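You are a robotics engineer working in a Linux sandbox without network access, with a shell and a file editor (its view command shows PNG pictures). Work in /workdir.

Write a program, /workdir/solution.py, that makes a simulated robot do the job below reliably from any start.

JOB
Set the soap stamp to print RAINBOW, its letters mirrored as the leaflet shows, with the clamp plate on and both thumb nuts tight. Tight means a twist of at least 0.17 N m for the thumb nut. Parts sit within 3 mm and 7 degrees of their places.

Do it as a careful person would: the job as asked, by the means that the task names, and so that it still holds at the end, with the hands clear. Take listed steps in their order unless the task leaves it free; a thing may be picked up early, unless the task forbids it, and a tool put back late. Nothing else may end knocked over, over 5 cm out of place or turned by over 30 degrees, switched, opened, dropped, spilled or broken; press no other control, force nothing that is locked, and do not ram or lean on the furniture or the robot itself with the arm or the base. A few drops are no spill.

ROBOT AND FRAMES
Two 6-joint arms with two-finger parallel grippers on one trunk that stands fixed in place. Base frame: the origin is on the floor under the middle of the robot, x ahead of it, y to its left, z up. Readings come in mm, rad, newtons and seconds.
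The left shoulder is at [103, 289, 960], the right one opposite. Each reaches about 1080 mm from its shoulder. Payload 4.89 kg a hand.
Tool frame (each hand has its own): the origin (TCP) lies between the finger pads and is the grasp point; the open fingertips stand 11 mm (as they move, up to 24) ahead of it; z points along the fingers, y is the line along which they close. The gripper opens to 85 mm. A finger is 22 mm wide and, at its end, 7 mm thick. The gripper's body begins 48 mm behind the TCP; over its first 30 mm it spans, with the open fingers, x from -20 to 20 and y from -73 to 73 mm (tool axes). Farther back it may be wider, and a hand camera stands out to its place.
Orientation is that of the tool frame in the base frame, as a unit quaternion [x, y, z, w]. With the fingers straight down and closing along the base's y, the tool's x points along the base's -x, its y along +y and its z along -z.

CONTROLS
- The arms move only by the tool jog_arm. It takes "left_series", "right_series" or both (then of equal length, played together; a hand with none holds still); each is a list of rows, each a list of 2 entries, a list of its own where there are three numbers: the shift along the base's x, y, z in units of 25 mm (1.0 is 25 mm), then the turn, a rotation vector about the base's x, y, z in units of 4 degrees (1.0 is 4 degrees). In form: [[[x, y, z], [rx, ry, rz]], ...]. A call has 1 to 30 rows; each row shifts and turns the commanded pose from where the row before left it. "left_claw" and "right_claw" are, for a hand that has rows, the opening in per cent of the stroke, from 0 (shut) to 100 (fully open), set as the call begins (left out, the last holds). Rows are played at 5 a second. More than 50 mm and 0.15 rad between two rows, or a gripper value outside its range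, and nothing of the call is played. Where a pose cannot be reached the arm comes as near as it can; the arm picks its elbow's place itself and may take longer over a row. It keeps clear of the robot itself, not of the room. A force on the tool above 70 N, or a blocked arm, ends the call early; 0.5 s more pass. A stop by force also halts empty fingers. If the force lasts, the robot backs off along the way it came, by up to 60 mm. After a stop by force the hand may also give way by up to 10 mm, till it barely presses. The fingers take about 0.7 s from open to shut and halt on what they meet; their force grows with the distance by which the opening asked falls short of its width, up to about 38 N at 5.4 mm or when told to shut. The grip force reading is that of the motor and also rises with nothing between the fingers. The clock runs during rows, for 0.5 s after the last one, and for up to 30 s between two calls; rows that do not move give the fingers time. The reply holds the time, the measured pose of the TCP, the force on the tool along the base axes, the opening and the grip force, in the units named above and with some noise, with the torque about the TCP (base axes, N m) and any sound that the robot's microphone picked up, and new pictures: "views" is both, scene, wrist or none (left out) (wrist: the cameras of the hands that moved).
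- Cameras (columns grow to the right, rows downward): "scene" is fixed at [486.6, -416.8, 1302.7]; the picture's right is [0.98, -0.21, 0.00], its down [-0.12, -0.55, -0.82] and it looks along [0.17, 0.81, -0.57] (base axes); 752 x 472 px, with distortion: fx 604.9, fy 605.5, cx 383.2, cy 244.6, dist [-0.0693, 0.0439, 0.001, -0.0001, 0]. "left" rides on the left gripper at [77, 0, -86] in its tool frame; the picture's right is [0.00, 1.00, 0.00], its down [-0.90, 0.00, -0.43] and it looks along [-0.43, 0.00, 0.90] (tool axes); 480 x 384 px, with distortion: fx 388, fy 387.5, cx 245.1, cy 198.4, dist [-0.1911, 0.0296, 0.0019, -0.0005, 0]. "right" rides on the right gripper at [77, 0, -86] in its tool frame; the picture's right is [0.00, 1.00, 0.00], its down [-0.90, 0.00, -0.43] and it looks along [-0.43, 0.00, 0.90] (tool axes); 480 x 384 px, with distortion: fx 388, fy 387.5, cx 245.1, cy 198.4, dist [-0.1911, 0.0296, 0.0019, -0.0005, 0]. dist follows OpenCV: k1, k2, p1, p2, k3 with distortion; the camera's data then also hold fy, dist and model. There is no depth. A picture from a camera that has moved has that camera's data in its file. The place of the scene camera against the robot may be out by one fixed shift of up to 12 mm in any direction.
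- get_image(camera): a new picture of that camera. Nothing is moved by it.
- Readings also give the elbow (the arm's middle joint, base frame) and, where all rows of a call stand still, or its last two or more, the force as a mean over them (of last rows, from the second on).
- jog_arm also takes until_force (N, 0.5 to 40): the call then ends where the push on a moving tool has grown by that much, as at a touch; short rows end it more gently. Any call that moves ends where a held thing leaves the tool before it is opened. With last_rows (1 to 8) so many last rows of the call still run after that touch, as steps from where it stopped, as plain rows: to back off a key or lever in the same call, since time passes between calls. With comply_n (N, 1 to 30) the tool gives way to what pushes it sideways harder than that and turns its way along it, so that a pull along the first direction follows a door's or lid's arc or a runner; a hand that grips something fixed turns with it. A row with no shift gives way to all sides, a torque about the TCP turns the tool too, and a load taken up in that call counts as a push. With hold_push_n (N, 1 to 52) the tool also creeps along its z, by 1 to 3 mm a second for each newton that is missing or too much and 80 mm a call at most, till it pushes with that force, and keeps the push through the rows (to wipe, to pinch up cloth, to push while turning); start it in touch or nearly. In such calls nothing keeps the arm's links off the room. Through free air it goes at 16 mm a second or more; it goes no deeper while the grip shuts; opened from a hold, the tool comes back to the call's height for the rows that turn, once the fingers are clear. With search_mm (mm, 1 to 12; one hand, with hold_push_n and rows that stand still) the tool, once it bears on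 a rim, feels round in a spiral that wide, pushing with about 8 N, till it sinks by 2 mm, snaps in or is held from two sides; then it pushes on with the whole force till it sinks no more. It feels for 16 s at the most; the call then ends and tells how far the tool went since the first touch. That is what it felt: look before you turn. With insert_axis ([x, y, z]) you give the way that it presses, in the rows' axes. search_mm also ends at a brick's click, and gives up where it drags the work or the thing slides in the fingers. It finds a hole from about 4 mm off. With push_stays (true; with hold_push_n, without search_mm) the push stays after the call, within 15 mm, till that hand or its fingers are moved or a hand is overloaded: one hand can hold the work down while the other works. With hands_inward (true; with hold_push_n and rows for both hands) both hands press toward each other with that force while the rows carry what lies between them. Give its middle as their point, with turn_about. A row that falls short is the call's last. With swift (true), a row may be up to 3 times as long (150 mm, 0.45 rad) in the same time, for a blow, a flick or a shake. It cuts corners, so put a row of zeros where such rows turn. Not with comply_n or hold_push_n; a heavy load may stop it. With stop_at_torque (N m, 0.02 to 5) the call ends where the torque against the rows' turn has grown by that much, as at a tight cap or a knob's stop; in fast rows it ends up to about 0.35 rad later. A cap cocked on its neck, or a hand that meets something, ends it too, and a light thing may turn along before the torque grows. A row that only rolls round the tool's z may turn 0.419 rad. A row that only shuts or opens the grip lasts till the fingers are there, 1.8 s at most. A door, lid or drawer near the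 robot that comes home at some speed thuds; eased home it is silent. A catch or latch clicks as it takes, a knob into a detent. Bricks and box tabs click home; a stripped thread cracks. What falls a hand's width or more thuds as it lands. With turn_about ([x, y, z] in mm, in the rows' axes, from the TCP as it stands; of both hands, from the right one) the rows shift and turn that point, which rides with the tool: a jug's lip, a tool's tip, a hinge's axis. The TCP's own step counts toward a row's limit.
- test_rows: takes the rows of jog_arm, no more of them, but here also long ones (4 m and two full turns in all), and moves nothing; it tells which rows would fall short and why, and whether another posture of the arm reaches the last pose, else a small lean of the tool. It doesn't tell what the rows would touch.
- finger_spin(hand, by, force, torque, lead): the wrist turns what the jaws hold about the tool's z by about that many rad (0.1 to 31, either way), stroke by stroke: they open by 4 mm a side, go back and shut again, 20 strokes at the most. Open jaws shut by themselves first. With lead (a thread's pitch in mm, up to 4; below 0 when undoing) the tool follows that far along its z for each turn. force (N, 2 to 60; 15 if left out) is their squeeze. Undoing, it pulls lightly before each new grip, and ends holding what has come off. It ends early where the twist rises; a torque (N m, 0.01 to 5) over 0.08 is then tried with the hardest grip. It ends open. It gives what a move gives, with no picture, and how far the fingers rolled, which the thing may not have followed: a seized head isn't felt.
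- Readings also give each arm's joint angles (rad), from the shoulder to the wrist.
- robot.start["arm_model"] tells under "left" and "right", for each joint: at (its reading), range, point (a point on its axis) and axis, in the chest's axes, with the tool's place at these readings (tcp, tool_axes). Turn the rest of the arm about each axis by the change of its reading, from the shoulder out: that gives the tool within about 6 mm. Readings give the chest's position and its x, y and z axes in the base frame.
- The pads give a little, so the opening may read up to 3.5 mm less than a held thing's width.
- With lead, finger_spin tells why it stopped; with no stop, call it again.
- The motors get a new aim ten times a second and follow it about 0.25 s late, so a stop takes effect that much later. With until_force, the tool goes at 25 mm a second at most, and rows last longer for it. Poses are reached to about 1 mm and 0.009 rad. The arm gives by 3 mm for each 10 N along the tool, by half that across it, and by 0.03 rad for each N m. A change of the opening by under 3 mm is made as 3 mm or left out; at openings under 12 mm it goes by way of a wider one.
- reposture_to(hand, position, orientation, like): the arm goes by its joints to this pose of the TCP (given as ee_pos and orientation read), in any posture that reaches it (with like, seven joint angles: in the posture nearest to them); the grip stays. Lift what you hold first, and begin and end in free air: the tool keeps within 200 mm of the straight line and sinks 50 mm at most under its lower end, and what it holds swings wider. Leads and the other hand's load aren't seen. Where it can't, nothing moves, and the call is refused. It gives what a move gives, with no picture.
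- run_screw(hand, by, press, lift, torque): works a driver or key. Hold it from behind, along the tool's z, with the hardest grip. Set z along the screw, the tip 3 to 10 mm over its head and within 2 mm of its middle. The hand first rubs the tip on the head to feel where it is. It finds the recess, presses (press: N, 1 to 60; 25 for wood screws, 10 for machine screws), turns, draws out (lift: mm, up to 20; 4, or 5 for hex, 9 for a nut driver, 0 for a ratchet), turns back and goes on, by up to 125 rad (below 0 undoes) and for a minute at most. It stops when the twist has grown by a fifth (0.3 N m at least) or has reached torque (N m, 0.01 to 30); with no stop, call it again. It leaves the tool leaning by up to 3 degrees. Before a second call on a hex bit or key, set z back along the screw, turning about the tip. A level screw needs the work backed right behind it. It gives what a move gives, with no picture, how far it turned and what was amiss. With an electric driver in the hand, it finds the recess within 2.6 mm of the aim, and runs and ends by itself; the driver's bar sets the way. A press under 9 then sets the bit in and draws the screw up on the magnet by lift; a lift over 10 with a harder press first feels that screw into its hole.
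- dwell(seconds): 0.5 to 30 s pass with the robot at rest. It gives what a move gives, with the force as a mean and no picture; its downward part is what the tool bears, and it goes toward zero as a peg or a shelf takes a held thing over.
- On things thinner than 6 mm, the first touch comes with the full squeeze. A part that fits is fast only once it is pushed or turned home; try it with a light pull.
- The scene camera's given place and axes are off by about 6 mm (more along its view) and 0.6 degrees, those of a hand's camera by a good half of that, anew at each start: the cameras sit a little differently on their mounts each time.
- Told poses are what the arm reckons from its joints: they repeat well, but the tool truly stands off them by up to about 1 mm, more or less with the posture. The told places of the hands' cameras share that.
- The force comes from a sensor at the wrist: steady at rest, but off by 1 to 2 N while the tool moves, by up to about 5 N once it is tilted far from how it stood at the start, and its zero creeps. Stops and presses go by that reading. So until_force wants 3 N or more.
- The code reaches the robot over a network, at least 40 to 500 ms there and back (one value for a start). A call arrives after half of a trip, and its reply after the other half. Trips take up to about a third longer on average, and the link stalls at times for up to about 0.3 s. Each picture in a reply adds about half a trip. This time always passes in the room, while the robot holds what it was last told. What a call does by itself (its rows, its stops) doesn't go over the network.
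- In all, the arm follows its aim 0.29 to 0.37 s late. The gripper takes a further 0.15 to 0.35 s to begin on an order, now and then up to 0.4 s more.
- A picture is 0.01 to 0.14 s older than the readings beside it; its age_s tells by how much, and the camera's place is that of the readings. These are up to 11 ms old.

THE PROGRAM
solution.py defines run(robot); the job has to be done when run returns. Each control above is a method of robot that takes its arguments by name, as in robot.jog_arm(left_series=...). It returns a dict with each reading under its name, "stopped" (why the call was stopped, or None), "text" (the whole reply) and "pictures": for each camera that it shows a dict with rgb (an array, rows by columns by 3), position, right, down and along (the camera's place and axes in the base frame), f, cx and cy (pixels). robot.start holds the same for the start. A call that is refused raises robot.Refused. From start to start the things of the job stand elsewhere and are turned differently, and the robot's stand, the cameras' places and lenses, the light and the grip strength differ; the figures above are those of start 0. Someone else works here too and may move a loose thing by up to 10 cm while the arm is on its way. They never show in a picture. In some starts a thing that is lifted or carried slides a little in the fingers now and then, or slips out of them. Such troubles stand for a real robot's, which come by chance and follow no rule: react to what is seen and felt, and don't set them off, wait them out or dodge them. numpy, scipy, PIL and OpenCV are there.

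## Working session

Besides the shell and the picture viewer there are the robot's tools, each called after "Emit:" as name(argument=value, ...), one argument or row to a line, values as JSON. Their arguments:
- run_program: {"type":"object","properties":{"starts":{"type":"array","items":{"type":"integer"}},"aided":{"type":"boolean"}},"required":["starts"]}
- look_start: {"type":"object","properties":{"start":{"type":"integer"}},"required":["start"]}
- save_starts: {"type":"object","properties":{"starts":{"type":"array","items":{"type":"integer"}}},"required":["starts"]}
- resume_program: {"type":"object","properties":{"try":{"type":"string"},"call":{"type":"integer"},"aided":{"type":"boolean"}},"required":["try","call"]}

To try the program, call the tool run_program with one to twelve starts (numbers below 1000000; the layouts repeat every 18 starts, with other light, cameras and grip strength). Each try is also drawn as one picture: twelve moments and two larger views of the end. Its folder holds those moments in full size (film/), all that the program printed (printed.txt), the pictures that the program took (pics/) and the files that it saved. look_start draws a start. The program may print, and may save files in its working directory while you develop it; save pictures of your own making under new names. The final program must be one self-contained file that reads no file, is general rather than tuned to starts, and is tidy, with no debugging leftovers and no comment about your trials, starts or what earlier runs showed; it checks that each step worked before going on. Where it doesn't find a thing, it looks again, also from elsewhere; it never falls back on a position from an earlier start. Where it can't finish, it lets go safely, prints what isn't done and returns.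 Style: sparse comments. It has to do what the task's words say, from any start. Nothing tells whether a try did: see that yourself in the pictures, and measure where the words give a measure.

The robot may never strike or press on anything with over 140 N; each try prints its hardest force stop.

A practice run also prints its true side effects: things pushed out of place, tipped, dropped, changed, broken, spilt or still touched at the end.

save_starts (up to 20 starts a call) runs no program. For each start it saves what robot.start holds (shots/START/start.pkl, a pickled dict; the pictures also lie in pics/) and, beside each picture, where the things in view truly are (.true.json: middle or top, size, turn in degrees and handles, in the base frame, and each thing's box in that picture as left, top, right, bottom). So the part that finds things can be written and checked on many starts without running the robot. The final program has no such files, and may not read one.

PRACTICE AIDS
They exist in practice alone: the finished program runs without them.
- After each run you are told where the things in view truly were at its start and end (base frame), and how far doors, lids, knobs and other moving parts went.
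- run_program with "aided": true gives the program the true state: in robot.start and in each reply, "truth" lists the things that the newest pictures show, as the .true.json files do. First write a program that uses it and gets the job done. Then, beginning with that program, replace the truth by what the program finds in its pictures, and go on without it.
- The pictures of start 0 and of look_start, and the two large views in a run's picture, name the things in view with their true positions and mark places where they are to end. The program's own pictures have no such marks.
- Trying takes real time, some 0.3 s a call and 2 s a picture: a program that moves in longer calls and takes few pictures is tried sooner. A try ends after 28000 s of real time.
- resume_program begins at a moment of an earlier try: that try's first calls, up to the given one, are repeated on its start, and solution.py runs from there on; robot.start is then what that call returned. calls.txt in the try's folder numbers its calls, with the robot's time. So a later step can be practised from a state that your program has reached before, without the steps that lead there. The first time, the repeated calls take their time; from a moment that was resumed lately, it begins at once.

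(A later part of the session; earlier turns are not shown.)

View /workdir/runs/032_start137/film.png

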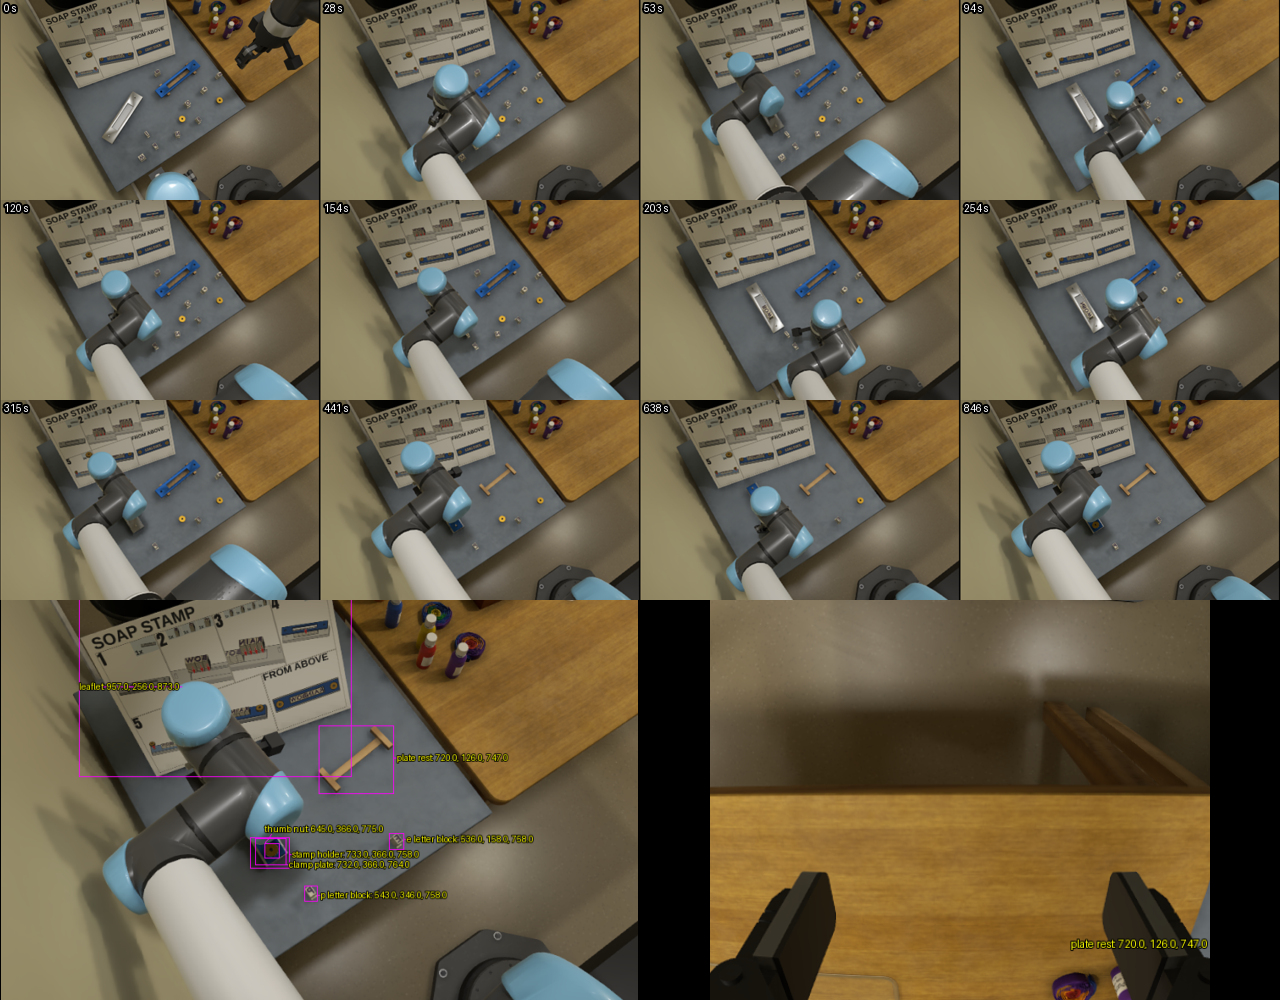

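```bash
cd /workdir; ls runs/032_start137; head -5 runs/032_start137/calls.txt | cut -c1-250; for s in 135 136 137 138 139 140 141 142 143 144; do echo "$s spins $(grep -c finger_spin runs/032_start$s/calls.txt) torque-stops $(grep finger_spin runs/032_start$s/calls.txt | grep -c 'torque asked') cracks $(grep -ci crack runs/032_start$s/calls.txt)"; done; grep -n "left the tool\|thud" runs/032_start13[78]/calls.txt | cut -c1-300
```

```text
calls.txt
film
film.png
pics
printed.txt
solution.py
1 4.2 s jog_arm
2 6.7 s jog_arm
3 9.4 s jog_arm
4 12.1 s jog_arm
5 14.6 s jog_arm
135 spins 6 torque-stops 0 cracks 0
136 spins 6 torque-stops 0 cracks 0
137 spins 6 torque-stops 0 cracks 0
138 spins 6 torque-stops 0 cracks 0
139 spins 6 torque-stops 0 cracks 0
140 spins 6 torque-stops 0 cracks 0
141 spins 6 torque-stops 0 cracks 0
142 spins 6 torque-stops 0 cracks 0
143 spins 6 torque-stops 0 cracks 0
144 spins 6 torque-stops 0 cracks 0
```

```bash
cd /workdir && cmp solution.py runs/032_start144/solution.py && cmp solution.py bak/final_032.py && echo "solution.py is the tested file" && cat runs/032_start1*/printed.txt | sort | uniq -c
```

```text
solution.py is the tested file
      2 a part slipped out of the fingers; trying again
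     10 the stamp is set to RAINBOW
```

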